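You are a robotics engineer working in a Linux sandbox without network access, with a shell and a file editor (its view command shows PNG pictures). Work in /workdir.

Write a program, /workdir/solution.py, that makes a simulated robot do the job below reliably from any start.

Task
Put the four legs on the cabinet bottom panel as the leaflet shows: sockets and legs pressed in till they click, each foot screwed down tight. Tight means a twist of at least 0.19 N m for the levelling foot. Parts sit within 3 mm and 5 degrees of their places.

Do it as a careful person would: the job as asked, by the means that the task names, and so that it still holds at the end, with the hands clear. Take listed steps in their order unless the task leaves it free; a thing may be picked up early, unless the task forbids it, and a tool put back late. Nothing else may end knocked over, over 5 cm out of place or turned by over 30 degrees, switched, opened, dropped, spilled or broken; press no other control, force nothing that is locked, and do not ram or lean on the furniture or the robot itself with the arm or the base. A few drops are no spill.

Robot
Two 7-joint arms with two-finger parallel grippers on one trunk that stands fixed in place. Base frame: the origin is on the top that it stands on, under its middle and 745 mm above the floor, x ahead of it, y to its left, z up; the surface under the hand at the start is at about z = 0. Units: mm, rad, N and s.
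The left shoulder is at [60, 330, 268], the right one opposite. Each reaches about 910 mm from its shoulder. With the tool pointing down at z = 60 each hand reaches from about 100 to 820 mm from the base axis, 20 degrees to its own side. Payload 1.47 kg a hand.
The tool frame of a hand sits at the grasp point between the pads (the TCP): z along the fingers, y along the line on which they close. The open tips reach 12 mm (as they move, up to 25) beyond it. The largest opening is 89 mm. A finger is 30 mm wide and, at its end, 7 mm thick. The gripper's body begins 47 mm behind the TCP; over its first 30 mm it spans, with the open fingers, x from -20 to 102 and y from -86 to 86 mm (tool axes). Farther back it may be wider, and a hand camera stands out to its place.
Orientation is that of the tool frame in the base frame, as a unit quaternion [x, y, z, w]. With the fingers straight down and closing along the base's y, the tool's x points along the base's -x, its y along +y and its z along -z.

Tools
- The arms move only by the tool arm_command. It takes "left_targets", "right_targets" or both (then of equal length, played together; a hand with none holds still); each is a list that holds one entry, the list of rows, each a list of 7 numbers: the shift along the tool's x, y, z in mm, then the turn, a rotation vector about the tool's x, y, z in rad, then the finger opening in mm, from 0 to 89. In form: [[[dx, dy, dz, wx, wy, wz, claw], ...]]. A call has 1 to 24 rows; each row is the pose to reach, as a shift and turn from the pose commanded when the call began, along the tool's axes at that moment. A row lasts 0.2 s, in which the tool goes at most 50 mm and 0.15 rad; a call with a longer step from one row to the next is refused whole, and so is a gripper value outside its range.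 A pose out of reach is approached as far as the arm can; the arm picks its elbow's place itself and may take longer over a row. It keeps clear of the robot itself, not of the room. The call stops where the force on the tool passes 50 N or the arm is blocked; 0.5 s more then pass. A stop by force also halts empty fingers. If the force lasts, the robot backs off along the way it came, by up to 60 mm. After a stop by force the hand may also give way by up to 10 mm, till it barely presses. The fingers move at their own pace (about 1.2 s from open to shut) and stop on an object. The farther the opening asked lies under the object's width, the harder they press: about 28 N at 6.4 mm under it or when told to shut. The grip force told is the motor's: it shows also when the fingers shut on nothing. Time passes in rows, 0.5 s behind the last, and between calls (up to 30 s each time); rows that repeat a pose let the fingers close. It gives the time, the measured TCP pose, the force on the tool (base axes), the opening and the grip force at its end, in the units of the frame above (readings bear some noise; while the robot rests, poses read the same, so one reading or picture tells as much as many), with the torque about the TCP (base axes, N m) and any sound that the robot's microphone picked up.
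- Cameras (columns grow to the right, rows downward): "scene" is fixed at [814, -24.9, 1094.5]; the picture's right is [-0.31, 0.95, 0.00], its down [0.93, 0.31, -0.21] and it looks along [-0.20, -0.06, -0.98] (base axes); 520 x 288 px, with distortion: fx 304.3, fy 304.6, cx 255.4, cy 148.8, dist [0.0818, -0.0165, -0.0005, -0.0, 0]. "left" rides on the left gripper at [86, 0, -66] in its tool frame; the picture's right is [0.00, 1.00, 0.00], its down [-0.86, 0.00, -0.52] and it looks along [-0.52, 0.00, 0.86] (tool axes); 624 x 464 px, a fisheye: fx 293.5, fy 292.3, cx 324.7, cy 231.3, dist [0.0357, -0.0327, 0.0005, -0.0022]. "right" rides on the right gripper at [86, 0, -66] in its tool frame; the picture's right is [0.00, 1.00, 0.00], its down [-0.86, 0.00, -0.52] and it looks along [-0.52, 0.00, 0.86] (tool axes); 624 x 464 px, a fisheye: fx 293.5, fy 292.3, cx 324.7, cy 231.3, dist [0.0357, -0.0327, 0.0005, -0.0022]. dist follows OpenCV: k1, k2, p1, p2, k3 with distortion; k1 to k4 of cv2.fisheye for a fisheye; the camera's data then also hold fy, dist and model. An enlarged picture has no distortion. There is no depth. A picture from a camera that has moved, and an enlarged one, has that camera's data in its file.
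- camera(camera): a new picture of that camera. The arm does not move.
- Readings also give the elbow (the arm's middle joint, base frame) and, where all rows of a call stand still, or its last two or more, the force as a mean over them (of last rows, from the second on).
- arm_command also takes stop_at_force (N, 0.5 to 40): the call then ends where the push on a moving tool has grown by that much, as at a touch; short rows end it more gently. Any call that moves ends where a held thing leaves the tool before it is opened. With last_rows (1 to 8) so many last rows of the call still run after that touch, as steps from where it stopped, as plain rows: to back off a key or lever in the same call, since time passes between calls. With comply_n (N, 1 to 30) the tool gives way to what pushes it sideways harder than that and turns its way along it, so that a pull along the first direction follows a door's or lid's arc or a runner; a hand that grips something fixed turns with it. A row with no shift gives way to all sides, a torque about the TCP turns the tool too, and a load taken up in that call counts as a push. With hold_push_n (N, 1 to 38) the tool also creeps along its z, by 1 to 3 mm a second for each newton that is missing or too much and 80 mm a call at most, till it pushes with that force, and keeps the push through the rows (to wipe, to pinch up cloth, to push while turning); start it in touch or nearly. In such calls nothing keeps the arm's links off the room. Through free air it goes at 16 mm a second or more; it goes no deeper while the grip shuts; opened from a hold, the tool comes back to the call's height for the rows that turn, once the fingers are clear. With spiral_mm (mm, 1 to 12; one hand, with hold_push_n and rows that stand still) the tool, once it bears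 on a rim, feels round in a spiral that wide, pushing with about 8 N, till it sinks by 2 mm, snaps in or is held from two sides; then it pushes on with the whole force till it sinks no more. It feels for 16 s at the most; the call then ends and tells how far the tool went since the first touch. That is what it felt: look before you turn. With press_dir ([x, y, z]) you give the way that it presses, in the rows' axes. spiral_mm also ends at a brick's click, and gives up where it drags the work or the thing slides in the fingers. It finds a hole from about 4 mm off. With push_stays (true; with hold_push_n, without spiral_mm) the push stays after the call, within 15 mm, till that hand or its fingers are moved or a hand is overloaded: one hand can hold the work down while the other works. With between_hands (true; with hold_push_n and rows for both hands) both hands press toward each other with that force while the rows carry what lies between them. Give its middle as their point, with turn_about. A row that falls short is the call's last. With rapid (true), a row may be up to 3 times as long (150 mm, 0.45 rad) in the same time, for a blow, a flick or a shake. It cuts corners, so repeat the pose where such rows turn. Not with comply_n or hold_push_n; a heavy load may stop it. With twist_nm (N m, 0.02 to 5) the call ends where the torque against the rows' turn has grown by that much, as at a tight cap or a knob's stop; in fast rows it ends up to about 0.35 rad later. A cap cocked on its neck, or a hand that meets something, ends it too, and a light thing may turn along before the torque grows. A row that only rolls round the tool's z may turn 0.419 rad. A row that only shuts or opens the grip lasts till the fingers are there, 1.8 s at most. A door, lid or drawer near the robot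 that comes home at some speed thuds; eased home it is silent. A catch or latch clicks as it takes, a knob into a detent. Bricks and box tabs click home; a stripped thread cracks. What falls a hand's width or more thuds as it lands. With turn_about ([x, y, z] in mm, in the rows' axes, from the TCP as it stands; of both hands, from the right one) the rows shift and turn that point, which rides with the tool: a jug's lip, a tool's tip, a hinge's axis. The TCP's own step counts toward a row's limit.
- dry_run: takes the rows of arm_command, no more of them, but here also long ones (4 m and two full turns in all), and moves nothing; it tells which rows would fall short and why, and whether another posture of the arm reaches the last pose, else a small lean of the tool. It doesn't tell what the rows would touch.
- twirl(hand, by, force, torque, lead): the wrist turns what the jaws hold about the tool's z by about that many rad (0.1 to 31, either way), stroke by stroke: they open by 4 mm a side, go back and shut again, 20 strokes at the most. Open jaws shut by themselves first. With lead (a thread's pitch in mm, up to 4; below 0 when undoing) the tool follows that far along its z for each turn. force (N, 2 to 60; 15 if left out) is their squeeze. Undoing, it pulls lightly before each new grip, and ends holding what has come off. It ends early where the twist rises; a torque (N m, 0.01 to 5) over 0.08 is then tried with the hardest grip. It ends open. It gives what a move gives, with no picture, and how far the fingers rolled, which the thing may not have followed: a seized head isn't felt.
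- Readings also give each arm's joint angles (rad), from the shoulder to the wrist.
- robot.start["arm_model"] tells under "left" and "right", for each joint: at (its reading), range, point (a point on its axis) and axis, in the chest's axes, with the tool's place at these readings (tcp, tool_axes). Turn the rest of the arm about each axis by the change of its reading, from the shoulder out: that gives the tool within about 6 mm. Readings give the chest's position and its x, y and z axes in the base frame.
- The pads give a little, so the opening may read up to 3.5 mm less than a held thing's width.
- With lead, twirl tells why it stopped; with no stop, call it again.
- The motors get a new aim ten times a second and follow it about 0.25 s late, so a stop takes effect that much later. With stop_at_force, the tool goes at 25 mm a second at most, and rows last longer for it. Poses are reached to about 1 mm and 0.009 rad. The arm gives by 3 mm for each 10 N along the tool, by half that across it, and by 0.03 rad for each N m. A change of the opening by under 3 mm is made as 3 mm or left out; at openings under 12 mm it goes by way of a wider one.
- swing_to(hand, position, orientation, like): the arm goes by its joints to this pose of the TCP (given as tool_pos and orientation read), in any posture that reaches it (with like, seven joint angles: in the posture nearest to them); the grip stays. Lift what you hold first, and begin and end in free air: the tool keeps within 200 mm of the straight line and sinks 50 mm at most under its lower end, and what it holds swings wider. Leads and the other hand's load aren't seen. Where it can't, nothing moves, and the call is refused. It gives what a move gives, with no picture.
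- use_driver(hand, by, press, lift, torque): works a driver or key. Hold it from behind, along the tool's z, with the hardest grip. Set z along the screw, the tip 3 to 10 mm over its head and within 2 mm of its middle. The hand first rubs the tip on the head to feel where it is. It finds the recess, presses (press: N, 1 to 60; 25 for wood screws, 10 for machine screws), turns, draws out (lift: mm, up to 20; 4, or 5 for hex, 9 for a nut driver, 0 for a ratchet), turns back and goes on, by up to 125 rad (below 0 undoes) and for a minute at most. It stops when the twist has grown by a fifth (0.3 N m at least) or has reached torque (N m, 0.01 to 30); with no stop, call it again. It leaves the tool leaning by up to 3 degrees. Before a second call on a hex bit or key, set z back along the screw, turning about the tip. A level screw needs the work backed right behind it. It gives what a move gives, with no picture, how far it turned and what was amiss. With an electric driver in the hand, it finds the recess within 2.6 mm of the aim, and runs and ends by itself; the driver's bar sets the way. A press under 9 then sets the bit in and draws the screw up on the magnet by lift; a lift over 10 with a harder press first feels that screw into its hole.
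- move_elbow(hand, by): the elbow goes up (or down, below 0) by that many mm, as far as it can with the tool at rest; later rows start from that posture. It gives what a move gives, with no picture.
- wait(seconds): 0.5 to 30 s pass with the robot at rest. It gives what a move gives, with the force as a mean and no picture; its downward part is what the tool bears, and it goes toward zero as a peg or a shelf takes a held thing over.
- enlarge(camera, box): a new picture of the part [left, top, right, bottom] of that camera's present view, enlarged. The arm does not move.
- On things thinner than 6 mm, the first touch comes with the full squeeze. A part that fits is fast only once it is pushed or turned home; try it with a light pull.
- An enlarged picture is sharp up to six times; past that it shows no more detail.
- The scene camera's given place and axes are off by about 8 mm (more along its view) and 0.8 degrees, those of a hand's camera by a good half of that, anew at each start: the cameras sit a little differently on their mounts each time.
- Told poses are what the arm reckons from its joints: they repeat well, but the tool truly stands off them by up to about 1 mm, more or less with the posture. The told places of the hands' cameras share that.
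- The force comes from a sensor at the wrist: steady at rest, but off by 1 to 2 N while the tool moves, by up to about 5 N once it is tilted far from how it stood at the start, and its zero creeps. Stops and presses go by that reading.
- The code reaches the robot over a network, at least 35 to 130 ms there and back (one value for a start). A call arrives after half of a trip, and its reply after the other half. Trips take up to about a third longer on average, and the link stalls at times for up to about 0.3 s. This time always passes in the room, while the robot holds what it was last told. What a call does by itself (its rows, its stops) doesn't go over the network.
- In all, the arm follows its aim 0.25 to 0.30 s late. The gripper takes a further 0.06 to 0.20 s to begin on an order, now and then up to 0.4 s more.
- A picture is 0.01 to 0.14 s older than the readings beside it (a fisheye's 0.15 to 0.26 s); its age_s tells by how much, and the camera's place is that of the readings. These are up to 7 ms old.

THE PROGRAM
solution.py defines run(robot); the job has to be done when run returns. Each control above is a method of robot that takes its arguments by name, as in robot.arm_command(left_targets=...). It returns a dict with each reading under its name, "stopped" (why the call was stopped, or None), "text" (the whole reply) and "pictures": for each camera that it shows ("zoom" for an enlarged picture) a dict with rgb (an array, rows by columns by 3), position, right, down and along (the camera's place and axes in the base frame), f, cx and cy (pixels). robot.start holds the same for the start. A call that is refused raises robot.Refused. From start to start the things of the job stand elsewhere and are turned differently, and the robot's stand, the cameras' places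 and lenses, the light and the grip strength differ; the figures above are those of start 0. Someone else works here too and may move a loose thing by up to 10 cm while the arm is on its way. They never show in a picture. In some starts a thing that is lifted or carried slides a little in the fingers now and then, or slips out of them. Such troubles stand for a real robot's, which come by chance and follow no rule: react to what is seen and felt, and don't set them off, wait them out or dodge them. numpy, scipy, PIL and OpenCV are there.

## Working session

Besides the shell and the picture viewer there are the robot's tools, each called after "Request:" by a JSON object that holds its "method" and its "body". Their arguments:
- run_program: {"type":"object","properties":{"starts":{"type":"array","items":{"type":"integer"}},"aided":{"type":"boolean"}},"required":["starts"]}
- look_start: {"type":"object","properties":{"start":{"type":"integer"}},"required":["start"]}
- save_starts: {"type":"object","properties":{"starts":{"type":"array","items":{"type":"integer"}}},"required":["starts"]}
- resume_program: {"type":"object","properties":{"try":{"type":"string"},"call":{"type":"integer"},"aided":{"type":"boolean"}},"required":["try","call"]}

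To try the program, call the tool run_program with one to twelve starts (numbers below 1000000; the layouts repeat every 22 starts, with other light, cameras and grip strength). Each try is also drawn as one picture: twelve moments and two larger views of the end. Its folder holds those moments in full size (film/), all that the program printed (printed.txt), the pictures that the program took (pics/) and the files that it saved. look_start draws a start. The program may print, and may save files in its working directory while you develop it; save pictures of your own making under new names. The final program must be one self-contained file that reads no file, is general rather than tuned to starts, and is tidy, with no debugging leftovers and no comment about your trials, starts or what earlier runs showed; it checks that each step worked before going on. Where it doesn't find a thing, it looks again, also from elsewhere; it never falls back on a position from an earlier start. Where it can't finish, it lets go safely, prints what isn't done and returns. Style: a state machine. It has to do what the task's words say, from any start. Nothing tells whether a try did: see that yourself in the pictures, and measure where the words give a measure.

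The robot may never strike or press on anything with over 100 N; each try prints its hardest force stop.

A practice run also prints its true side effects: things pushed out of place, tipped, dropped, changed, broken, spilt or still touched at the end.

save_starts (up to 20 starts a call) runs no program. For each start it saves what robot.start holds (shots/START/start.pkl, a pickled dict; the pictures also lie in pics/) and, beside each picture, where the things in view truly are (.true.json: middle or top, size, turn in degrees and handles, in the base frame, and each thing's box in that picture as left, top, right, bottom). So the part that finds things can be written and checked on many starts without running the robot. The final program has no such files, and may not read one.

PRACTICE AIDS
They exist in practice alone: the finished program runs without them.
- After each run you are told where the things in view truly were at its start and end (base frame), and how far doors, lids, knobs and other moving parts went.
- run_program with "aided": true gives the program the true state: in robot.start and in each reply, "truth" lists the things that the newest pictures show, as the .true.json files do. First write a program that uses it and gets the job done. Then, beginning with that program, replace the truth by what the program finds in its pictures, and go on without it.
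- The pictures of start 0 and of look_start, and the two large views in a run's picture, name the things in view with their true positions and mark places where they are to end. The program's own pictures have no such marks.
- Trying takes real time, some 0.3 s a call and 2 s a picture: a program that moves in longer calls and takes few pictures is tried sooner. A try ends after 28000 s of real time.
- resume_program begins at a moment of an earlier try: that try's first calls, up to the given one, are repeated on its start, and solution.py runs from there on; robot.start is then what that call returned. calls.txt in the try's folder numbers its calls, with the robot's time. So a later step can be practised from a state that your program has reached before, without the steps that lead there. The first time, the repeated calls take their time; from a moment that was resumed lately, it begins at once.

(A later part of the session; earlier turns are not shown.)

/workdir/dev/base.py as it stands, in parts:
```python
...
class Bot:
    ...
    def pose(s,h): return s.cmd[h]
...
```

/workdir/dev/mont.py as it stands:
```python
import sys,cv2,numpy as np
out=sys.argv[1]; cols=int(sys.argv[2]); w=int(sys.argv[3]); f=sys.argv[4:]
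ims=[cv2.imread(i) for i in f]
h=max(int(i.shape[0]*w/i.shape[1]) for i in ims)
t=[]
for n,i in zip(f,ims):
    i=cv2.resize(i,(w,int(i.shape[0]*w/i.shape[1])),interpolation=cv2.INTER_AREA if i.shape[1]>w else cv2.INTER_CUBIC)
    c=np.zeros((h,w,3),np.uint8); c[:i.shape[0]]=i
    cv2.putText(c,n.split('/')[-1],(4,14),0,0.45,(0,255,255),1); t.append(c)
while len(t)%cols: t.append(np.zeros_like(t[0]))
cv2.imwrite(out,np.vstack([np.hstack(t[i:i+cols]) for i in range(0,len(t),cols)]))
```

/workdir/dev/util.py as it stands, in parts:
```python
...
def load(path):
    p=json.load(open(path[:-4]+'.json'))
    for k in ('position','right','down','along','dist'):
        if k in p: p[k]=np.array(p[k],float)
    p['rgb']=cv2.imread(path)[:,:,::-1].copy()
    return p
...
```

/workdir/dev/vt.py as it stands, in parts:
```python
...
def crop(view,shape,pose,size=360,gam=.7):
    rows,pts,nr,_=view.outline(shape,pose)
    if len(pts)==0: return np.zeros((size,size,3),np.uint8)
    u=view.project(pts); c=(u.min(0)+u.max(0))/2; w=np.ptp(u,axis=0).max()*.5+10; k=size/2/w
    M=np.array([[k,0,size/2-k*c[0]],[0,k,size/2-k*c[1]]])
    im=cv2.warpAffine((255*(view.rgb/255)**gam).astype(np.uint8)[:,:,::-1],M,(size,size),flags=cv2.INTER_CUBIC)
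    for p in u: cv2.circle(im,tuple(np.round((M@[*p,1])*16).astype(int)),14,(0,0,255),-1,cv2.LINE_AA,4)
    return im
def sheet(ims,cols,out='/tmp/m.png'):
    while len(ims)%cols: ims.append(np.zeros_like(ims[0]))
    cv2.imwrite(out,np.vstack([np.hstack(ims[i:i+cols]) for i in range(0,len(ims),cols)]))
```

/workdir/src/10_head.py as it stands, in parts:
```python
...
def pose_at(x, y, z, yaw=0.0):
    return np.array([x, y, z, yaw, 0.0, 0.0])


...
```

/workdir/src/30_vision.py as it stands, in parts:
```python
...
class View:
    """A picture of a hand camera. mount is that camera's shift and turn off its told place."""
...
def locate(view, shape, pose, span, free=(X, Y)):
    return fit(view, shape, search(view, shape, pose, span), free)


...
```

```bash
cd /workdir; sed -n '/^def run/,$p' solution.py; ls dev; ls runs/029_start2 runs/031_start2; cat runs/029_start2/printed.txt | cut -c1-220 | head -80; cat runs/031_start2/printed.txt | cut -c1-220
```

```text
def run(robot):
    b=Bot(robot); h='left'; b.claw[h]=0
    T=(565.7,94.3)
    def tr():
        r=robot.camera(camera='right')
        print('   TRUE',[(t['name'][-4:],t['centre'],t['yaw'],t['tilt']) for t in r['truth'] if np.hypot(t['centre'][0]-T[0],t['centre'][1]-T[1])<40], r.get('heard'))
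    def rows(l,tag,d=(0,0,0),**kw):
        r=b.upd(robot.arm_command(left_targets=[[[*map(float,np.round(d,1)),0,0,float(a),float(c)] for a,c in l]],**kw))
        print(tag,r['time_s'],r[h+'_tool_pos'],'F',r[h+'_force'],'T',r[h+'_wrist_torque'],r[h+'_finger_gap'],'j7',r['left_joint angles'][6],(r['stopped'] or '')[:50],r.get('heard'))
        return r
    def raw(l,tag,**kw):
        r=b.upd(robot.arm_command(left_targets=[[[*map(float,x)] for x in l]],**kw))
        print(tag,r['time_s'],r[h+'_tool_pos'],'F',r[h+'_force'],'T',r[h+'_wrist_torque'],r[h+'_finger_gap'],'j7',r['left_joint angles'][6],(r['stopped'] or '')[:50],r.get('heard'))
        return r
    print(robot.start['left_tool_pos'])
    p0=np.array(robot.start['left_tool_pos'])
    R=Rz(np.pi)@DOWN
    def sh(d,tag,n=1,c=0,**kw):
        v=R.T@np.array(d,float)
        return raw([[*np.round(v*i/n,1),0,0,0,c] for i in range(1,n+1)]+[[*np.round(v,1),0,0,0,c]]*(0 if kw else 2),tag,**kw)
    for off in ((0,1),(0,-1),(1,0),(-1,0),(0,2),(-2,0)):
        print('OFF',off)
        sh((*off,-5),'over')
        for k in range(3): sh((0,0,-2),'in',2)
        sh((0,0,-6),'in',6)
        tr()
        sh((0,0,17),'out',5)
        sh((-off[0],-off[1],0),'back')
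    sh((0,1,-8),'over'); tr()
    sh((0,0,0),'open',c=66); tr()
ba0.py
base.py
cal.pkl
geo.py
kin.py
mont.py
t_head.py
util.py
vt.py
runs/029_start2:
calls.txt
film
film.png
pics
printed.txt
solution.py

runs/031_start2:
calls.txt
film
film.png
pics
printed.txt
solution.py
open 88.5 [566.2, 94.3, 159.5] F [-0.5, 0.0, 0.0] T [0.0, -0.07, -0.01] 64.3 j7 0.476  None
up 89.5 [565.5, 94.7, 189.9] F [-0.3, 0.0, -0.1] T [0.0, -0.05, -0.01] 64.3 j7 0.473  None
back 91.2 [566.0, 94.8, 189.9] F [0.2, 0.1, 0.4] T [-0.03, 0.0, 0.0] 38.4 j7 2.409  None
touch 92.8 [565.5, 94.5, 183.6] F [-0.3, 0.3, 0.5] T [-0.02, 0.03, -0.01] 38.4 j7 2.407 stopped in row 5 (left hand): the force on the too None
turn2 96.7 [565.7, 93.8, 182.3] F [-0.3, 0.0, 2.5] T [-0.03, -0.02, 0.03] 38.4 j7 -2.229  None
   TRUE [('cket', [566.0, 94.0, 27.0], 90.0, 0), (' leg', [566.0, 94.0, 79.0], 90.0, 0), ('foot', [566.0, 94.0, 137.0], -60.0, 0)] None
lift 97.7 [565.0, 94.6, 187.7] F [-0.1, 0.3, -0.1] T [-0.04, -0.01, -0.01] 38.4 j7 -2.229  None
back 100.8 [565.6, 93.6, 188.1] F [-0.3, 0.4, 0.0] T [-0.07, -0.06, -0.01] 38.4 j7 2.412  None
touch 102.9 [565.8, 94.3, 182.5] F [-0.9, 0.1, 0.2] T [0.01, -0.09, -0.01] 38.4 j7 2.407 stopped in row 6 (left hand): the force on the too None
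turn3 106.7 [565.4, 94.5, 180.4] F [-0.9, -0.6, 3.2] T [0.01, -0.01, 0.02] 38.4 j7 -2.227  None
   TRUE [('cket', [566.0, 94.0, 27.0], 90.0, 0), (' leg', [566.0, 94.0, 79.0], 90.0, 0), ('foot', [566.0, 94.0, 135.0], 73.0, 0)] None
lift 107.8 [565.2, 94.8, 185.7] F [-0.2, -0.1, -0.1] T [0.01, -0.03, -0.02] 38.4 j7 -2.229  None
back 110.9 [565.7, 94.7, 185.3] F [-0.1, 0.1, 0.0] T [-0.02, -0.01, -0.01] 38.4 j7 2.414  None
touch 112.6 [565.3, 94.5, 180.5] F [-0.5, -0.2, 0.7] T [0.07, -0.04, -0.01] 38.4 j7 2.41 stopped in row 6 (left hand): the force on the too None
turn4 116.5 [565.4, 93.9, 178.4] F [-1.3, 1.0, 4.4] T [0.08, 0.03, -0.03] 38.4 j7 -2.218  None
   TRUE [('cket', [566.0, 94.0, 27.0], 90.0, 0), (' leg', [566.0, 94.0, 79.0], 90.0, 0), ('foot', [566.0, 94.0, 133.0], 175.0, 0)] None
lift 117.5 [565.3, 94.0, 182.4] F [-0.3, -0.2, 0.0] T [0.02, -0.05, -0.01] 38.4 j7 -2.218  None
back 120.6 [565.5, 94.7, 182.9] F [-0.4, -0.3, -0.3] T [0.04, -0.06, -0.01] 38.4 j7 2.419  None
touch 122.2 [565.5, 94.5, 178.5] F [-0.2, -0.1, 0.7] T [0.0, -0.02, 0.0] 38.4 j7 2.414 stopped in row 5 (left hand): the force on the too None
turn3 126.0 [565.8, 94.6, 176.6] F [-0.8, -0.3, 2.7] T [0.05, -0.04, 0.01] 38.4 j7 -2.215  None
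   TRUE [('cket', [566.0, 94.0, 27.0], 90.0, 0), (' leg', [566.0, 94.0, 79.0], 90.0, 0), ('foot', [566.0, 94.0, 131.0], -45.0, 0)] None
lift 127.1 [565.7, 94.8, 181.5] F [-0.4, 0.0, -0.3] T [0.0, -0.06, -0.01] 38.4 j7 -2.213  None
back 130.2 [565.8, 94.6, 182.0] F [0.0, -0.1, 0.1] T [0.01, -0.01, -0.01] 38.4 j7 2.416  None
touch 132.2 [565.6, 94.2, 176.7] F [-0.3, 0.2, 0.4] T [-0.03, -0.01, -0.01] 38.4 j7 2.41 stopped in row 6 (left hand): the force on the too None
turn3 136.0 [565.4, 94.2, 175.0] F [-0.8, -0.7, 3.4] T [0.0, 0.03, 0.05] 38.4 j7 -2.213  None
   TRUE [('cket', [566.0, 94.0, 27.0], 90.0, 0), (' leg', [566.0, 94.0, 79.0], 90.0, 0), ('foot', [566.0, 94.0, 129.0], 111.0, 0)] None
lift 137.0 [565.2, 95.0, 178.8] F [-0.6, 0.1, 0.2] T [-0.03, -0.09, -0.01] 38.4 j7 -2.213  None
back 140.1 [565.8, 95.3, 180.0] F [-0.4, -0.2, 0.2] T [0.02, -0.07, -0.02] 38.4 j7 2.414  None
touch 141.8 [566.1, 94.7, 174.7] F [0.0, 0.1, 0.1] T [-0.01, 0.05, -0.01] 38.4 j7 2.41 stopped in row 5 (left hand): the force on the too None
turn3 145.7 [565.5, 94.0, 174.6] F [-0.8, -0.5, 3.8] T [-0.02, 0.02, 0.03] 38.4 j7 -2.211  None
   TRUE [('cket', [566.0, 94.0, 27.0], 90.0, 0), (' leg', [566.0, 94.0, 79.0], 90.0, 0), ('foot', [566.0, 94.0, 129.0], 101.0, 0)] None
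lift 146.8 [565.2, 94.5, 179.0] F [0.0, -0.4, -0.1] T [0.05, 0.0, -0.01] 38.4 j7 -2.208  None
back 149.9 [566.0, 94.6, 179.4] F [-0.3, -0.4, -0.3] T [0.06, -0.05, -0.02] 38.4 j7 2.417  None
touch 151.6 [566.0, 94.4, 174.8] F [-0.5, 0.2, 1.1] T [0.01, -0.05, 0.0] 38.4 j7 2.412 stopped in row 5 (left hand): the force on the too None
turn3 155.4 [565.3, 95.0, 174.3] F [-0.4, -0.3, 3.4] T [-0.02, 0.03, 0.05] 38.4 j7 -2.208  None
   TRUE [('cket', [566.0, 94.0, 27.0], 90.0, 0), (' leg', [566.0, 94.0, 79.0], 60.0, 0), ('foot', [566.0, 94.0, 129.0], 70.0, 0)] None
lift 156.5 [565.8, 94.9, 178.6] F [-0.5, -0.2, 0.2] T [0.03, -0.1, -0.02] 38.4 j7 -2.208  None
back 159.7 [565.9, 94.8, 178.9] F [0.1, -0.1, 0.1] T [0.03, 0.01, -0.01] 38.4 j7 2.417  None
touch 161.4 [565.5, 94.3, 174.4] F [-0.7, 0.2, 0.7] T [-0.01, -0.02, -0.01] 38.4 j7 2.416 stopped in row 5 (left hand): the force on the too None
turn3 165.2 [565.8, 94.6, 174.2] F [-0.8, -0.3, 3.4] T [0.03, 0.0, 0.05] 38.4 j7 -2.208  None
   TRUE [('cket', [566.0, 94.0, 27.0], 90.0, 0), (' leg', [566.0, 94.0, 79.0], 60.0, 0), ('foot', [566.0, 94.0, 129.0], 69.0, 0)] None
lift 166.3 [565.7, 94.6, 179.1] F [-0.3, -0.2, 0.0] T [0.03, -0.04, -0.01] 38.4 j7 -2.206  None
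back 169.6 [565.3, 94.3, 179.4] F [-0.4, -0.2, -0.4] T [0.03, -0.06, -0.01] 38.4 j7 2.417  None
touch 171.3 [565.8, 94.5, 174.3] F [-0.1, -0.3, 0.6] T [0.05, 0.02, -0.01] 38.4 j7 2.416 stopped in row 6 (left hand): the force on the too None
turn3 175.2 [565.4, 94.3, 174.2] F [0.4, -0.4, 3.6] T [-0.02, -0.02, 0.05] 38.4 j7 -2.21  None
   TRUE [('cket', [566.0, 94.0, 27.0], 90.0, 0), (' leg', [566.0, 94.0, 79.0], 60.0, 0), ('foot', [566.0, 94.0, 129.0], 66.0, 0)] None
lift 176.2 [565.8, 94.6, 178.5] F [-0.3, 0.3, 0.1] T [-0.04, -0.06, -0.01] 38.4 j7 -2.21  None
back 179.3 [565.6, 94.3, 179.4] F [-0.7, -0.3, -0.3] T [0.03, -0.1, -0.02] 38.4 j7 2.414  None
touch 181.0 [566.0, 94.4, 174.3] F [-0.6, -0.2, 0.8] T [0.07, -0.03, -0.01] 38.1 j7 2.41 stopped in row 5 (left hand): the force on the too None
   TRUE [('cket', [566.0, 94.0, 27.0], 90.0, 0), (' leg', [566.0, 94.0, 79.0], 61.0, 0), ('foot', [566.0, 94.0, 129.0], 66.0, 0)] None
[566.3, 94.4, 179.8]
OFF (0, 1)
over 85.3 [566.5, 95.6, 174.9] F [-0.2, 0.1, -0.7] T [-0.02, -0.02, -0.01] 55.8 j7 0.469  None
in 86.8 [566.5, 95.4, 173.2] F [-0.2, 0.1, -0.2] T [-0.02, -0.04, -0.01] 55.8 j7 0.471  None
in 88.3 [566.5, 95.1, 171.3] F [-0.6, -0.7, 1.0] T [-0.02, -0.03, -0.01] 55.8 j7 0.471  None
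in 89.8 [566.3, 94.9, 169.0] F [-0.7, -0.4, -0.1] T [-0.03, -0.05, 0.0] 55.8 j7 0.471  None
in 92.1 [566.2, 94.9, 162.6] F [0.1, -0.1, -0.3] T [-0.07, 0.0, -0.01] 55.8 j7 0.473  None
   TRUE [('cket', [566.0, 94.0, 27.0], 90.0, 0), (' leg', [566.0, 94.0, 79.0], 90.0, 0), ('foot', [566.0, 95.0, 141.0], 90.0, 0)] None
out 94.3 [566.2, 95.1, 179.9] F [-0.1, 0.0, -0.3] T [0.0, -0.01, -0.01] 55.8 j7 0.471  None
back 95.6 [566.3, 94.0, 179.6] F [-0.5, 0.1, -0.6] T [-0.01, -0.08, -0.01] 55.8 j7 0.473  None
OFF (0, -1)
over 96.8 [566.5, 93.8, 174.6] F [-0.2, 0.1, -0.6] T [-0.02, -0.04, -0.01] 55.8 j7 0.473  None
in 98.3 [566.5, 93.8, 172.5] F [-0.1, 0.3, -0.3] T [-0.04, -0.02, 0.0] 55.8 j7 0.473  None
in 99.8 [566.8, 94.0, 171.0] F [-0.9, 0.8, 1.2] T [-0.03, -0.01, -0.01] 55.8 j7 0.473  None
in 101.2 [566.6, 93.9, 168.9] F [-0.4, 0.3, -0.2] T [-0.01, -0.03, 0.0] 55.8 j7 0.473  None
in 103.5 [566.2, 93.8, 163.1] F [-0.3, 0.1, -0.3] T [0.03, -0.03, -0.01] 55.8 j7 0.475  None
   TRUE [('cket', [566.0, 94.0, 27.0], 90.0, 0), (' leg', [566.0, 94.0, 79.0], 90.0, 0), ('foot', [566.0, 94.0, 141.0], 90.0, 0)] None
out 105.8 [566.2, 93.7, 180.1] F [-0.1, 0.4, -0.5] T [-0.06, -0.01, -0.01] 55.8 j7 0.473  None
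back 107.1 [566.2, 94.8, 179.9] F [-0.3, 0.1, -0.7] T [-0.03, -0.05, -0.01] 55.8 j7 0.471  None
OFF (1, 0)
over 108.3 [567.1, 94.4, 174.6] F [-0.1, -0.1, -0.4] T [0.01, -0.01, -0.01] 55.8 j7 0.471  None
in 109.9 [567.4, 94.7, 172.3] F [-0.3, -0.2, -0.3] T [0.03, -0.03, -0.01] 55.8 j7 0.471  None
in 111.4 [567.3, 94.3, 171.7] F [-1.2, 0.0, 1.8] T [0.01, 0.03, -0.01] 55.8 j7 0.473  None
in 112.9 [567.1, 94.2, 171.4] F [-2.4, 0.5, 3.7] T [0.0, 0.02, -0.01] 55.8 j7 0.473  None
in 115.1 [566.8, 94.3, 162.7] F [-1.0, -0.3, -0.3] T [0.02, 0.0, -0.01] 55.8 j7 0.473  None
   TRUE [('cket', [566.0, 94.0, 27.0], 90.0, 0), (' leg', [566.0, 94.0, 79.0], 90.0, 0), ('foot', [567.0, 95.0, 141.0], 90.0, 0)] None
out 117.4 [567.3, 94.3, 179.8] F [-0.6, 0.3, -0.2] T [-0.05, -0.08, -0.01] 55.8 j7 0.471  None
back 118.7 [566.2, 94.4, 179.9] F [-0.2, 0.3, -0.4] T [-0.04, -0.02, -0.01] 55.8 j7 0.471  None
OFF (-1, 0)
over 120.0 [565.4, 94.0, 175.1] F [-0.6, -0.3, -0.3] T [0.04, -0.09, 0.0] 55.8 j7 0.473  None
in 121.5 [565.7, 94.4, 172.7] F [-0.6, -0.1, -0.5] T [0.02, -0.09, -0.01] 55.8 j7 0.473  None
in 123.0 [565.9, 94.0, 170.7] F [-0.4, 0.0, 0.1] T [-0.01, -0.05, -0.01] 55.8 j7 0.473  None
in 124.5 [565.4, 94.3, 169.1] F [0.2, 0.3, -0.2] T [-0.03, -0.07, -0.01] 55.8 j7 0.475  None
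in 126.7 [565.5, 94.1, 162.9] F [0.1, -0.1, 0.0] T [0.02, -0.02, -0.01] 55.8 j7 0.475  None
   TRUE [('cket', [566.0, 94.0, 27.0], 90.0, 0), (' leg', [566.0, 94.0, 79.0], 90.0, 0), ('foot', [566.0, 94.0, 141.0], 90.0, 0)] None
out 129.2 [565.3, 94.4, 180.0] F [-0.4, 0.1, -0.7] T [-0.03, -0.05, -0.01] 55.8 j7 0.473  None
back 130.5 [566.6, 94.4, 179.8] F [-0.1, -0.2, -0.3] T [0.03, -0.01, -0.01] 55.8 j7 0.471  None
OFF (0, 2)
over 131.7 [566.4, 96.6, 175.5] F [-0.2, -0.3, -0.3] T [0.03, -0.03, -0.01] 55.8 j7 0.469  None
in 133.2 [566.3, 96.2, 173.0] F [-0.3, -0.8, -0.4] T [0.08, -0.04, -0.01] 55.8 j7 0.469  None
in 134.7 [566.6, 95.5, 171.9] F [-0.3, -2.5, 2.1] T [0.03, 0.0, -0.01] 55.8 j7 0.468  None
in 136.2 [566.5, 95.2, 171.5] F [-1.0, -3.0, 4.8] T [0.01, 0.05, -0.01] 55.8 j7 0.468  None
in 138.5 [565.8, 95.2, 163.2] F [1.2, -3.2, 0.8] T [-0.13, -0.04, 0.0] 55.8 j7 0.469  None
   TRUE [('cket', [566.0, 94.0, 27.0], 90.0, 0), (' leg', [566.0, 95.0, 79.0], 90.0, 0), ('foot', [566.0, 95.0, 141.0], 90.0, 0)] None
out 140.7 [566.4, 96.5, 180.2] F [-0.7, 0.0, -0.4] T [0.01, -0.11, -0.01] 55.8 j7 0.468  pop
back 142.0 [566.5, 94.5, 179.7] F [-0.4, -0.4, -0.2] T [0.07, -0.05, -0.01] 55.8 j7 0.471  None
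OFF (-2, 0)
over 143.3 [564.6, 94.4, 174.8] F [-0.3, 0.2, -0.3] T [-0.02, -0.04, -0.02] 55.8 j7 0.473  None
in 144.8 [564.8, 94.3, 172.7] F [0.1, -0.1, -0.3] T [0.01, -0.01, -0.01] 55.8 j7 0.475  None
in 146.2 [564.8, 94.3, 170.8] F [-0.6, 0.3, -0.3] T [-0.05, -0.11, -0.01] 55.8 j7 0.475  None
in 147.7 [564.0, 94.4, 168.6] F [-0.1, -0.4, -0.4] T [0.05, -0.04, -0.01] 55.8 j7 0.475  None
in 150.0 [564.4, 94.2, 162.9] F [-0.1, -0.1, -0.6] T [0.0, -0.03, -0.01] 55.8 j7 0.476  None
   TRUE [('cket', [566.0, 94.0, 27.0], 90.0, 0), (' leg', [565.0, 94.0, 80.0], 90.0, 1), ('foot', [564.0, 94.0, 141.0], 90.0, 0)] None
out 152.2 [564.3, 94.1, 179.6] F [-0.2, -0.1, -0.4] T [0.01, -0.03, -0.02] 55.8 j7 0.475  None
back 153.5 [566.4, 94.5, 180.0] F [-0.3, 0.0, -0.7] T [0.01, -0.04, -0.01] 55.8 j7 0.471  None
over 154.8 [566.0, 95.5, 171.6] F [0.0, -0.3, -0.5] T [0.03, 0.0, -0.01] 55.8 j7 0.471  None
   TRUE [('cket', [566.0, 94.0, 27.0], 90.0, 0), (' leg', [566.0, 95.0, 80.0], 90.0, 0), ('foot', [566.0, 96.0, 150.0], 90.0, 0)] None
open 156.6 [566.0, 95.4, 171.7] F [0.2, -0.1, -0.1] T [0.02, 0.03, -0.01] 66.3 j7 0.471  None
   TRUE [('cket', [566.0, 94.0, 27.0], 90.0, 0), (' leg', [566.0, 95.0, 80.0], 91.0, 0), ('foot', [566.0, 95.0, 139.0], 91.0, 0)] None
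```

View /workdir/start0/pics/000_scene.png

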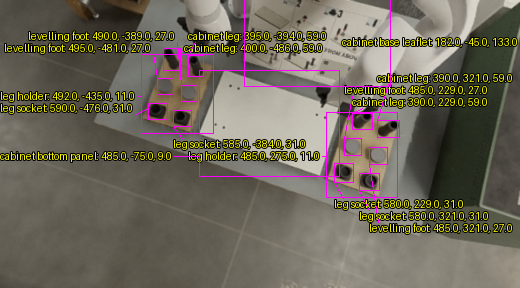

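```bash
cd /workdir; cat runs/005_start2/calls.txt | cut -c1-200 | head -80; ls runs/005_start2/pics | head -150 | tr '\n' ' '; cat dev/util.py; ls dev/*.py
```

```text
1 3.3 s arm_command
2 6.8 s arm_command
3 10.0 s arm_command
4 13.6 s arm_command
5 17.1 s arm_command
6 19.6 s arm_command
7 19.8 s camera
8 22.2 s arm_command
9 22.4 s camera
10 25.1 s arm_command
11 25.2 s camera
12 27.5 s arm_command
13 28.9 s arm_command
14 30.2 s arm_command
15 30.3 s camera
16 31.8 s arm_command
17 32.0 s camera
18 32.1 s enlarge
19 35.6 s arm_command
20 35.8 s enlarge
21 39.3 s arm_command
22 40.5 s arm_command
23 43.2 s arm_command
24 44.7 s arm_command
25 46.2 s arm_command
26 47.5 s arm_command
27 47.6 s camera
28 49.7 s arm_command
29 49.8 s camera
30 51.3 s arm_command
31 52.8 s arm_command
32 54.4 s arm_command
33 54.5 s camera
34 55.8 s arm_command
35 56.0 s camera
36 56.1 s enlarge
37 59.6 s arm_command
38 59.8 s enlarge
39 63.4 s arm_command
40 64.9 s arm_command
41 67.5 s arm_command
42 69.0 s arm_command
43 70.5 s arm_command
44 71.7 s arm_command
45 71.9 s camera
46 73.5 s arm_command
47 73.7 s camera
48 75.1 s arm_command
49 76.6 s arm_command
50 77.7 s arm_command
51 77.8 s camera
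52 80.3 s arm_command
53 80.4 s camera
54 80.6 s enlarge
55 84.2 s arm_command
56 84.4 s enlarge
57 88.7 s arm_command
58 89.8 s arm_command
59 92.5 s arm_command
60 93.9 s arm_command
61 95.2 s arm_command
000_left.json 000_left.png 000_right.json 000_right.png 000_scene.json 000_scene.png 010_right.json 010_right.png 012_left.json 012_left.png 015_left.json 015_left.png 020_left.json 020_left.png 022_right.json 022_right.png 023_zoom.json 023_zoom.png 026_zoom.json 026_zoom.png 034_left.json 034_left.png 037_left.json 037_left.png 041_left.json 041_left.png 044_right.json 044_right.png 045_zoom.json 045_zoom.png 047_zoom.json 047_zoom.png 056_left.json 056_left.png 058_left.json 058_left.png 063_left.json 063_left.png 066_right.json 066_right.png 067_zoom.json 067_zoom.png 069_zoom.json 069_zoom.png import json,cv2,numpy as np
def load(path):
    p=json.load(open(path[:-4]+'.json'))
    for k in ('position','right','down','along','dist'):
        if k in p: p[k]=np.array(p[k],float)
    p['rgb']=cv2.imread(path)[:,:,::-1].copy()
    return p
def ray(p,uv):
    uv=np.atleast_2d(np.array(uv,float))
    x=(uv[:,0]-p['cx'])/p['f']; y=(uv[:,1]-p['cy'])/p.get('fy',p['f'])
    if p.get('model')=='fisheye':
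        td=np.hypot(x,y); th=td.copy(); k=p['dist']
        for _ in range(10): th=td/(1+k[0]*th**2+k[1]*th**4+k[2]*th**6+k[3]*th**8)
        s=np.sin(th)/np.maximum(td,1e-9); d=np.c_[x*s,y*s,np.cos(th)]
    else: d=np.c_[x,y,np.ones_like(x)]
    return d@np.array([p['right'],p['down'],p['along']])
def onplane(p,uv,z):
    d=ray(p,uv); return p['position']+d*((z-p['position'][2])/d[:,2])[:,None]
dev/ba0.py
dev/base.py
dev/geo.py
dev/kin.py
dev/mont.py
dev/t_head.py
dev/util.py
dev/vt.py
```

```bash
cd /workdir; cat > /tmp/t1.py <<'E'
exec(open('/workdir/dev/vt.py').read())
cal=pickle.load(open('dev/cal.pkl','rb')); print(cal)
for n in (12,15,20,34,37,41,56,58,63):
    p=load(f'runs/005_start2/pics/{n:03d}_left.png'); print(n,p['position'],p['along'], [k for k in p if k not in('rgb',)])
print(open('runs/005_start2/printed.txt').read()[:6000])
E
python3 /tmp/t1.py; sed -n '/^def run/,$p' runs/005_start2/solution.py; python3 dev/mont.py /tmp/m.png 3 624 runs/005_start2/pics/0{12,15,20,34,37,41,56,58,63}_left.png
```

```text
{('008_start0', 'left'): array([ 3.71,  3.45, -3.74, -0.  , -0.  , -0.  ]), ('008_start0', 'right'): array([ 5.53, -1.35, -7.48,  0.  , -0.  ,  0.  ]), ('008_start1', 'left'): array([ 2.8 , -0.6 ,  7.62,  0.  , -0.  ,  0.01]), ('008_start5', 'left'): array([ 1.07,  1.09,  1.33, -0.  ,  0.  ,  0.  ]), ('008_start5', 'right'): array([-1.38,  2.37, -2.26, -0.  ,  0.  , -0.  ]), ('005_start2', 'left'): array([-0.35, -1.7 ,  0.67, -0.  ,  0.  , -0.  ])}
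12 [666.9 229.5 267.1] [-0.52  0.   -0.86] ['position', 'right', 'down', 'along', 'f', 'cx', 'cy', 'fy', 'dist', 'model', 'age_s']
15 [666.4 228.8 119.7] [-0.52  0.   -0.86] ['position', 'right', 'down', 'along', 'f', 'cx', 'cy', 'fy', 'dist', 'model', 'age_s']
20 [667.3 228.5 285.8] [-0.52  0.   -0.86] ['position', 'right', 'down', 'along', 'f', 'cx', 'cy', 'fy', 'dist', 'model', 'age_s']
34 [572.1 229.3 266.3] [-0.52  0.   -0.85] ['position', 'right', 'down', 'along', 'f', 'cx', 'cy', 'fy', 'dist', 'model', 'age_s']
37 [572.5 229.3 113. ] [-0.52  0.   -0.85] ['position', 'right', 'down', 'along', 'f', 'cx', 'cy', 'fy', 'dist', 'model', 'age_s']
41 [571.2 230.3 286.6] [-0.52 -0.   -0.86] ['position', 'right', 'down', 'along', 'f', 'cx', 'cy', 'fy', 'dist', 'model', 'age_s']
56 [477.  228.4 265.6] [-0.52  0.01 -0.85] ['position', 'right', 'down', 'along', 'f', 'cx', 'cy', 'fy', 'dist', 'model', 'age_s']
58 [476.1 229.4 165.7] [-0.52  0.01 -0.85] ['position', 'right', 'down', 'along', 'f', 'cx', 'cy', 'fy', 'dist', 'model', 'age_s']
63 [475.9 230.8 286. ] [-0.51 -0.01 -0.86] ['position', 'right', 'down', 'along', 'f', 'cx', 'cy', 'fy', 'dist', 'model', 'age_s']
--- 
time_s: 17.1
left_tool_pos: [449.8, 300.3, 299.8]
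left_orientation: [1.0, 0.0, 0.0, 0.0]
left_force: [0.2, -0.5, -0.1]
left_wrist_torque: [0.08, 0.03, 0.0]
left_finger_gap: 88.7
left_gripper_force: 0.1
left_joint angles: [0.15, -0.298, -0.065, 2.14, -0.019, 1.3, 0.093]
left_elbow: [25.1, 338.9, 563.1]
right_tool_pos: [470.2, -200.2, 300.4]
right_orientation: [-0.706, 0.708, 0.001, 0.0]
right_force: [0.0, 0.0, 0.1]
right_wrist_torque: [0.01, 0.0, 0.0]
right_finger_gap: 88.7
right_gripper_force: 0.1
right_joint angles: [0.679, -0.176, -0.342, 2.011, -0.061, 1.297, 1.93]
right_elbow: [68.9, -345.9, 564.9]
right joints allow a turn about the tool's z of: [1.047, -5.061]
chest position: [-0.2, 0.0, 268.1]
chest axes: [[1.0, 0.0, 0.0], [0.0, 1.0, 0.0], [0.0, 0.0, 1.0]]
--- 
time_s: 19.6
left_tool_pos: [449.8, 300.5, 299.8]
left_orientation: [1.0, 0.0, 0.001, 0.0]
left_force: [0.1, -0.5, -0.2]
left_wrist_torque: [0.08, 0.01, 0.0]
left_finger_gap: 88.7
left_gripper_force: 0.0
left_joint angles: [0.148, -0.3, -0.065, 2.14, -0.019, 1.299, 0.093]
left_elbow: [24.1, 339.0, 563.0]
right_tool_pos: [499.8, -50.4, 129.9]
right_orientation: [0.617, -0.614, -0.348, -0.348]
right_force: [0.6, -0.1, -0.4]
right_wrist_torque: [0.07, 0.04, 0.08]
right_finger_gap: 88.7
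right_gripper_force: 0.0
right_joint angles: [0.66, 0.319, -0.449, 2.211, 1.478, 1.121, 0.738]
right_elbow: [181.9, -264.0, 531.1]
right joints allow a turn about the tool's z of: [2.269, -3.665]
chest position: [-0.2, 0.0, 268.1]
chest axes: [[1.0, 0.0001, 0.0], [-0.0001, 1.0, 0.0], [0.0, 0.0, 1.0]]
[ 499.7 -151.1   89.6] [-0.0019  1.      0.0023]
down 25.1 [579.7, 228.2, 53.5] F [-0.2, -0.4, 0.2] T [0.05, -0.02, 0.0] gap 79.9 0.0 None []
grip 27.5 [580.7, 229.4, 53.6] F [-0.1, -0.1, 0.1] T [0.02, -0.02, 0.0] gap 42.8 27.6 None []
lift 28.9 [579.6, 229.2, 104.6] F [-0.1, 0.0, -0.8] T [0.0, -0.02, -0.01] gap 42.8 27.2 None []
up 30.2 [580.3, 228.3, 219.0] F [-0.1, -0.1, -0.7] T [0.01, 0.0, 0.0] gap 42.8 27.0 None []
show 31.8 [499.4, 130.2, 264.5] F [0.0, -0.4, -0.1] T [0.06, 0.01, 0.0] gap 42.8 27.5 None []
[{'name': 'leg socket', 'centre': [499.0, 130.0, 242.0], 'size': [58.0, 52.0, 39.0], 'yaw': 90.0, 'tilt': 0, 'foot_top_z': [222.0, 261.0]}]
show 35.6 [500.7, 130.2, 263.7] F [0.1, -0.6, -0.1] T [0.08, 0.02, 0.0] gap 42.8 27.1 None []
put 43.2 [579.9, 228.8, 54.2] F [2.5, -0.3, 0.5] T [0.06, -0.12, -0.03] gap 42.8 27.5 None []
open 44.7 [579.0, 228.8, 54.1] F [-0.3, -0.1, 0.3] T [0.01, -0.05, -0.01] gap 79.9 0.0 None []
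down 49.7 [485.6, 228.6, 47.3] F [0.0, 0.0, 0.2] T [0.0, -0.01, -0.01] gap 79.9 0.1 None []
grip 51.3 [485.0, 228.6, 48.9] F [-0.3, 0.1, 2.4] T [0.03, 0.04, 0.0] gap 55.8 27.7 None []
lift 52.8 [484.0, 229.6, 97.4] F [-0.7, -0.2, -0.3] T [0.03, -0.1, -0.02] gap 55.8 27.6 None []
up 54.4 [484.9, 229.4, 220.6] F [-0.3, -0.1, -0.7] T [0.01, -0.06, -0.01] gap 55.8 27.6 None []
show 55.8 [500.2, 130.2, 257.9] F [-0.2, -0.2, -0.6] T [0.03, -0.04, 0.0] gap 55.8 27.6 None []
[{'name': 'levelling foot', 'centre': [500.0, 130.0, 236.0], 'size': [56.0, 56.0, 42.0], 'yaw': 90.0, 'tilt': 1, 'foot_top_z': [215.0, 258.0]}]
show 59.6 [500.1, 129.4, 258.1] F [-0.5, -0.4, -0.4] T [0.05, -0.08, -0.01] gap 55.8 27.6 None []
put 67.5 [485.5, 228.9, 49.1] F [-0.3, 0.1, -0.5] T [0.0, -0.06, -0.01] gap 55.8 27.4 None []
open 69.0 [485.4, 229.1, 49.1] F [-0.4, -0.2, -0.1] T [0.02, -0.06, -0.01] gap 80.2 0.0 None []
down 73.5 [389.1, 229.4, 100.0] F [-0.1, 0.3, 0.4] T [-0.06, -0.02, -0.01] gap 80.2 0.0 None []
grip 75.1 [390.2, 228.5, 99.7] F [-0.3, -0.2, 0.2] T [0.04, -0.05, -0.01] gap 34.7 27.6 None []
lift 76.6 [390.0, 228.8, 150.5] F [-0.3, -0.1, -0.4] T [0.01, -0.02, -0.01] gap 34.7 27.6 None []
up 77.7 [389.1, 229.5, 219.3] F [-0.4, 0.2, -0.9] T [-0.03, -0.06, -0.01] gap 34.7 27.7 None []
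show 80.3 [499.8, 130.2, 310.1] F [0.2, -0.1, -0.6] T [0.01, 0.02, -0.01] gap 34.7 27.8 None []
[{'name': 'cabinet leg', 'centre': [500.0, 130.0, 269.0], 'size': [41.0, 41.0, 105.0], 'yaw': 95.0, 'tilt': 1, 'foot_top_z': [216.0, 322.0]}]
show 84.2 [499.9, 130.1, 310.0] F [-0.5, -0.2, -0.6] T [0.02, -0.07, -0.01] gap 34.7 28.1 None []
put 92.5 [390.0, 229.2, 100.5] F [0.3, 0.2, -0.3] T [-0.04, 0.05, -0.01] gap 34.7 28.0 None []
open 93.9 [390.2, 229.4, 100.2] F [-0.1, 0.3, -0.2] T [-0.04, -0.02, -0.01] gap 79.9 0.0 None []

def run(robot):
    b=Bot(robot)
    b.go('left',[450,300,300],Rz(1.5)@DOWN)
    RL=Rz(np.pi)@DOWN
    b.go('left',[450,300,300],RL)
    r=b.go('right',[450,-300,300],Rz(-1.5)@DOWN)
    r=b.go('right',[470,-200,300],Rz(-3.14)@DOWN)
    r=b.go('right',[470,-200,300],Rz(-4.71)@DOWN); show(r)
    Rv=Rx(1.03)@Rz(-4.71)@DOWN
    r=b.go('right',[500,-50,130],Rv); show(r)
    p=robot.camera(camera='right')['pictures']['right']
    print(p['position'],p['along'])
    for name,xy,z in (('socket',(580,229),54),('foot',(485,229),48),('leg',(390,229),100)):
        b.go('left',[*xy,200],RL,claw=80)
        robot.camera(camera='left')
        r=b.go('left',[*xy,z],RL,step=25); brief(r,'left','down')
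        robot.camera(camera='left')
        r=b.go('left',[*xy,z],RL,claw=0); brief(r,'left','grip'); 
        r=b.go('left',[*xy,z+50],RL,step=15); brief(r,'left','lift')
        r=b.go('left',[*xy,220],RL); brief(r,'left','up')
        robot.camera(camera='left')
        r=b.go('left',[500,130,z+210],RL); brief(r,'left','show')
        r=robot.camera(camera='right'); p=r['pictures']['right']
        print([t for t in r['truth'] if t['centre'][2]>150])
        zoom(robot,'right',p,[500,130,210+z/2+5],40 if name!='leg' else 70)
        r=b.go('left',[500,130,z+210],Rz(1.57)@DOWN); brief(r,'left','show')
        zoom(robot,'right',p,[500,130,210+z/2+5],40 if name!='leg' else 70)
        b.go('left',[*xy,220],RL)
        b.go('left',[*xy,z+50],RL)
        r=b.go('left',[*xy,z],RL,step=5,stop_at_force=8); brief(r,'left','put')
        r=b.go('left',b.pose('left')[0],RL,claw=80); brief(r,'left','open')
        b.go('left',[*xy,200],RL)
```

View /tmp/m.png

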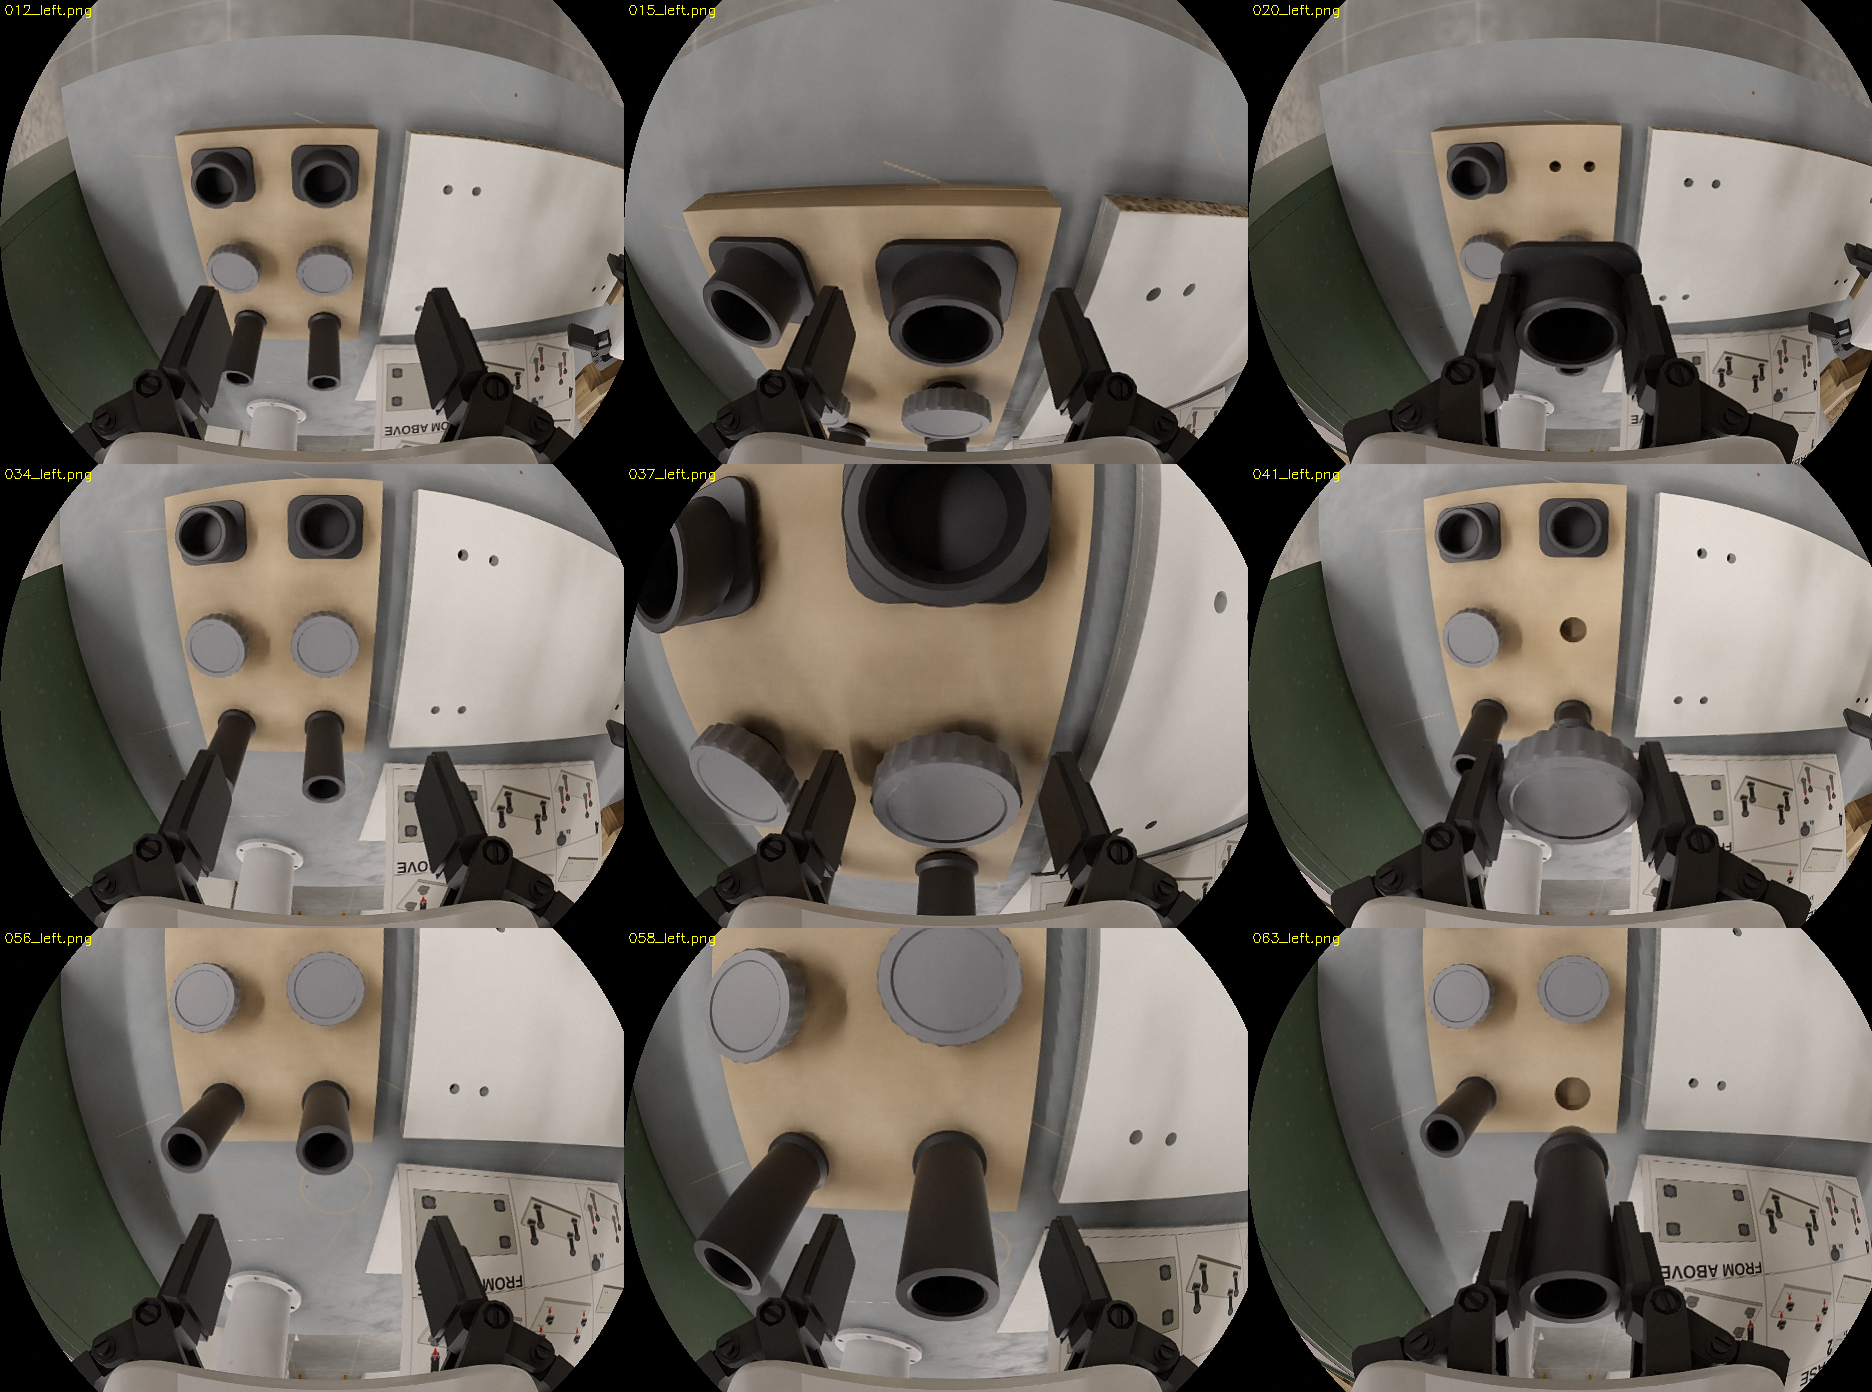

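```bash
cd /workdir; cat > /tmp/t2.py <<'E'
exec(open('/workdir/dev/vt.py').read())
cal=pickle.load(open('dev/cal.pkl','rb')); m=cal[('005_start2','left')]
gaps={12:80,15:80,20:42.8,34:80,37:80,41:55.8,56:80,58:80,63:34.7}
V={n:View(load(f'runs/005_start2/pics/{n:03d}_left.png'),m,g) for n,g in gaps.items()}
def tcp(v):
    R=(CAMERA_AXES_IN_TOOL.T@v.told_axes).T
    return v.told_origin-R@CAMERA_IN_TOOL
ims=[]
for n,shape,top,free in ((15,SOCKET,50,(X,Y,YAW)),(20,SOCKET,None,(X,Y,Z,YAW,PITCH)),(37,FOOT,48.5,(X,Y)),(41,FOOT,None,(X,Y,Z,PITCH)),(58,LEG,111,(X,Y)),(63,LEG,None,(X,Y,Z,PITCH))):
    v=V[n]; t=tcp(v)
    if top is None: top_=t[2]+off
    else: top_=top; off=top-t[2]
    mt=locate(v,shape,pose_at(t[0],t[1],top_),5,free)
    print(n,t,mt.pose[:3]-t,np.degrees(mt.pose[3:]),mt.share,off)
    ims.append(crop(v,shape,mt.pose,560))
sheet(ims,3)
E
python3 /tmp/t2.py
```

```text
15 [580.4  228.98  53.69] [-0.85  0.98 -3.69] [0.03 0.   0.  ] 0.5247787610619469 -3.6907931783270413
20 [581.24 228.7  219.87] [-1.77  1.22 -3.63] [-0.15  1.31  0.  ] 0.5573964497041419 -3.6907931783270413
37 [486.08 229.3   47.54] [-1.62  0.95  0.96] [0. 0. 0.] 0.9000846740050802 0.9563172881382229
41 [485.3  230.19 220.47] [-0.35  0.8  -0.68] [0.   0.94 0.  ] 0.589655172413793 0.9563172881382229
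58 [389.84 230.   100.04] [ 0.03  0.37 10.96] [0. 0. 0.] 0.8987479586281987 10.959534474916069
63 [390.19 230.   219.62] [-1.18  0.89 11.2 ] [ 0.   -0.33  0.  ] 0.8630653266331665 10.959534474916069
```

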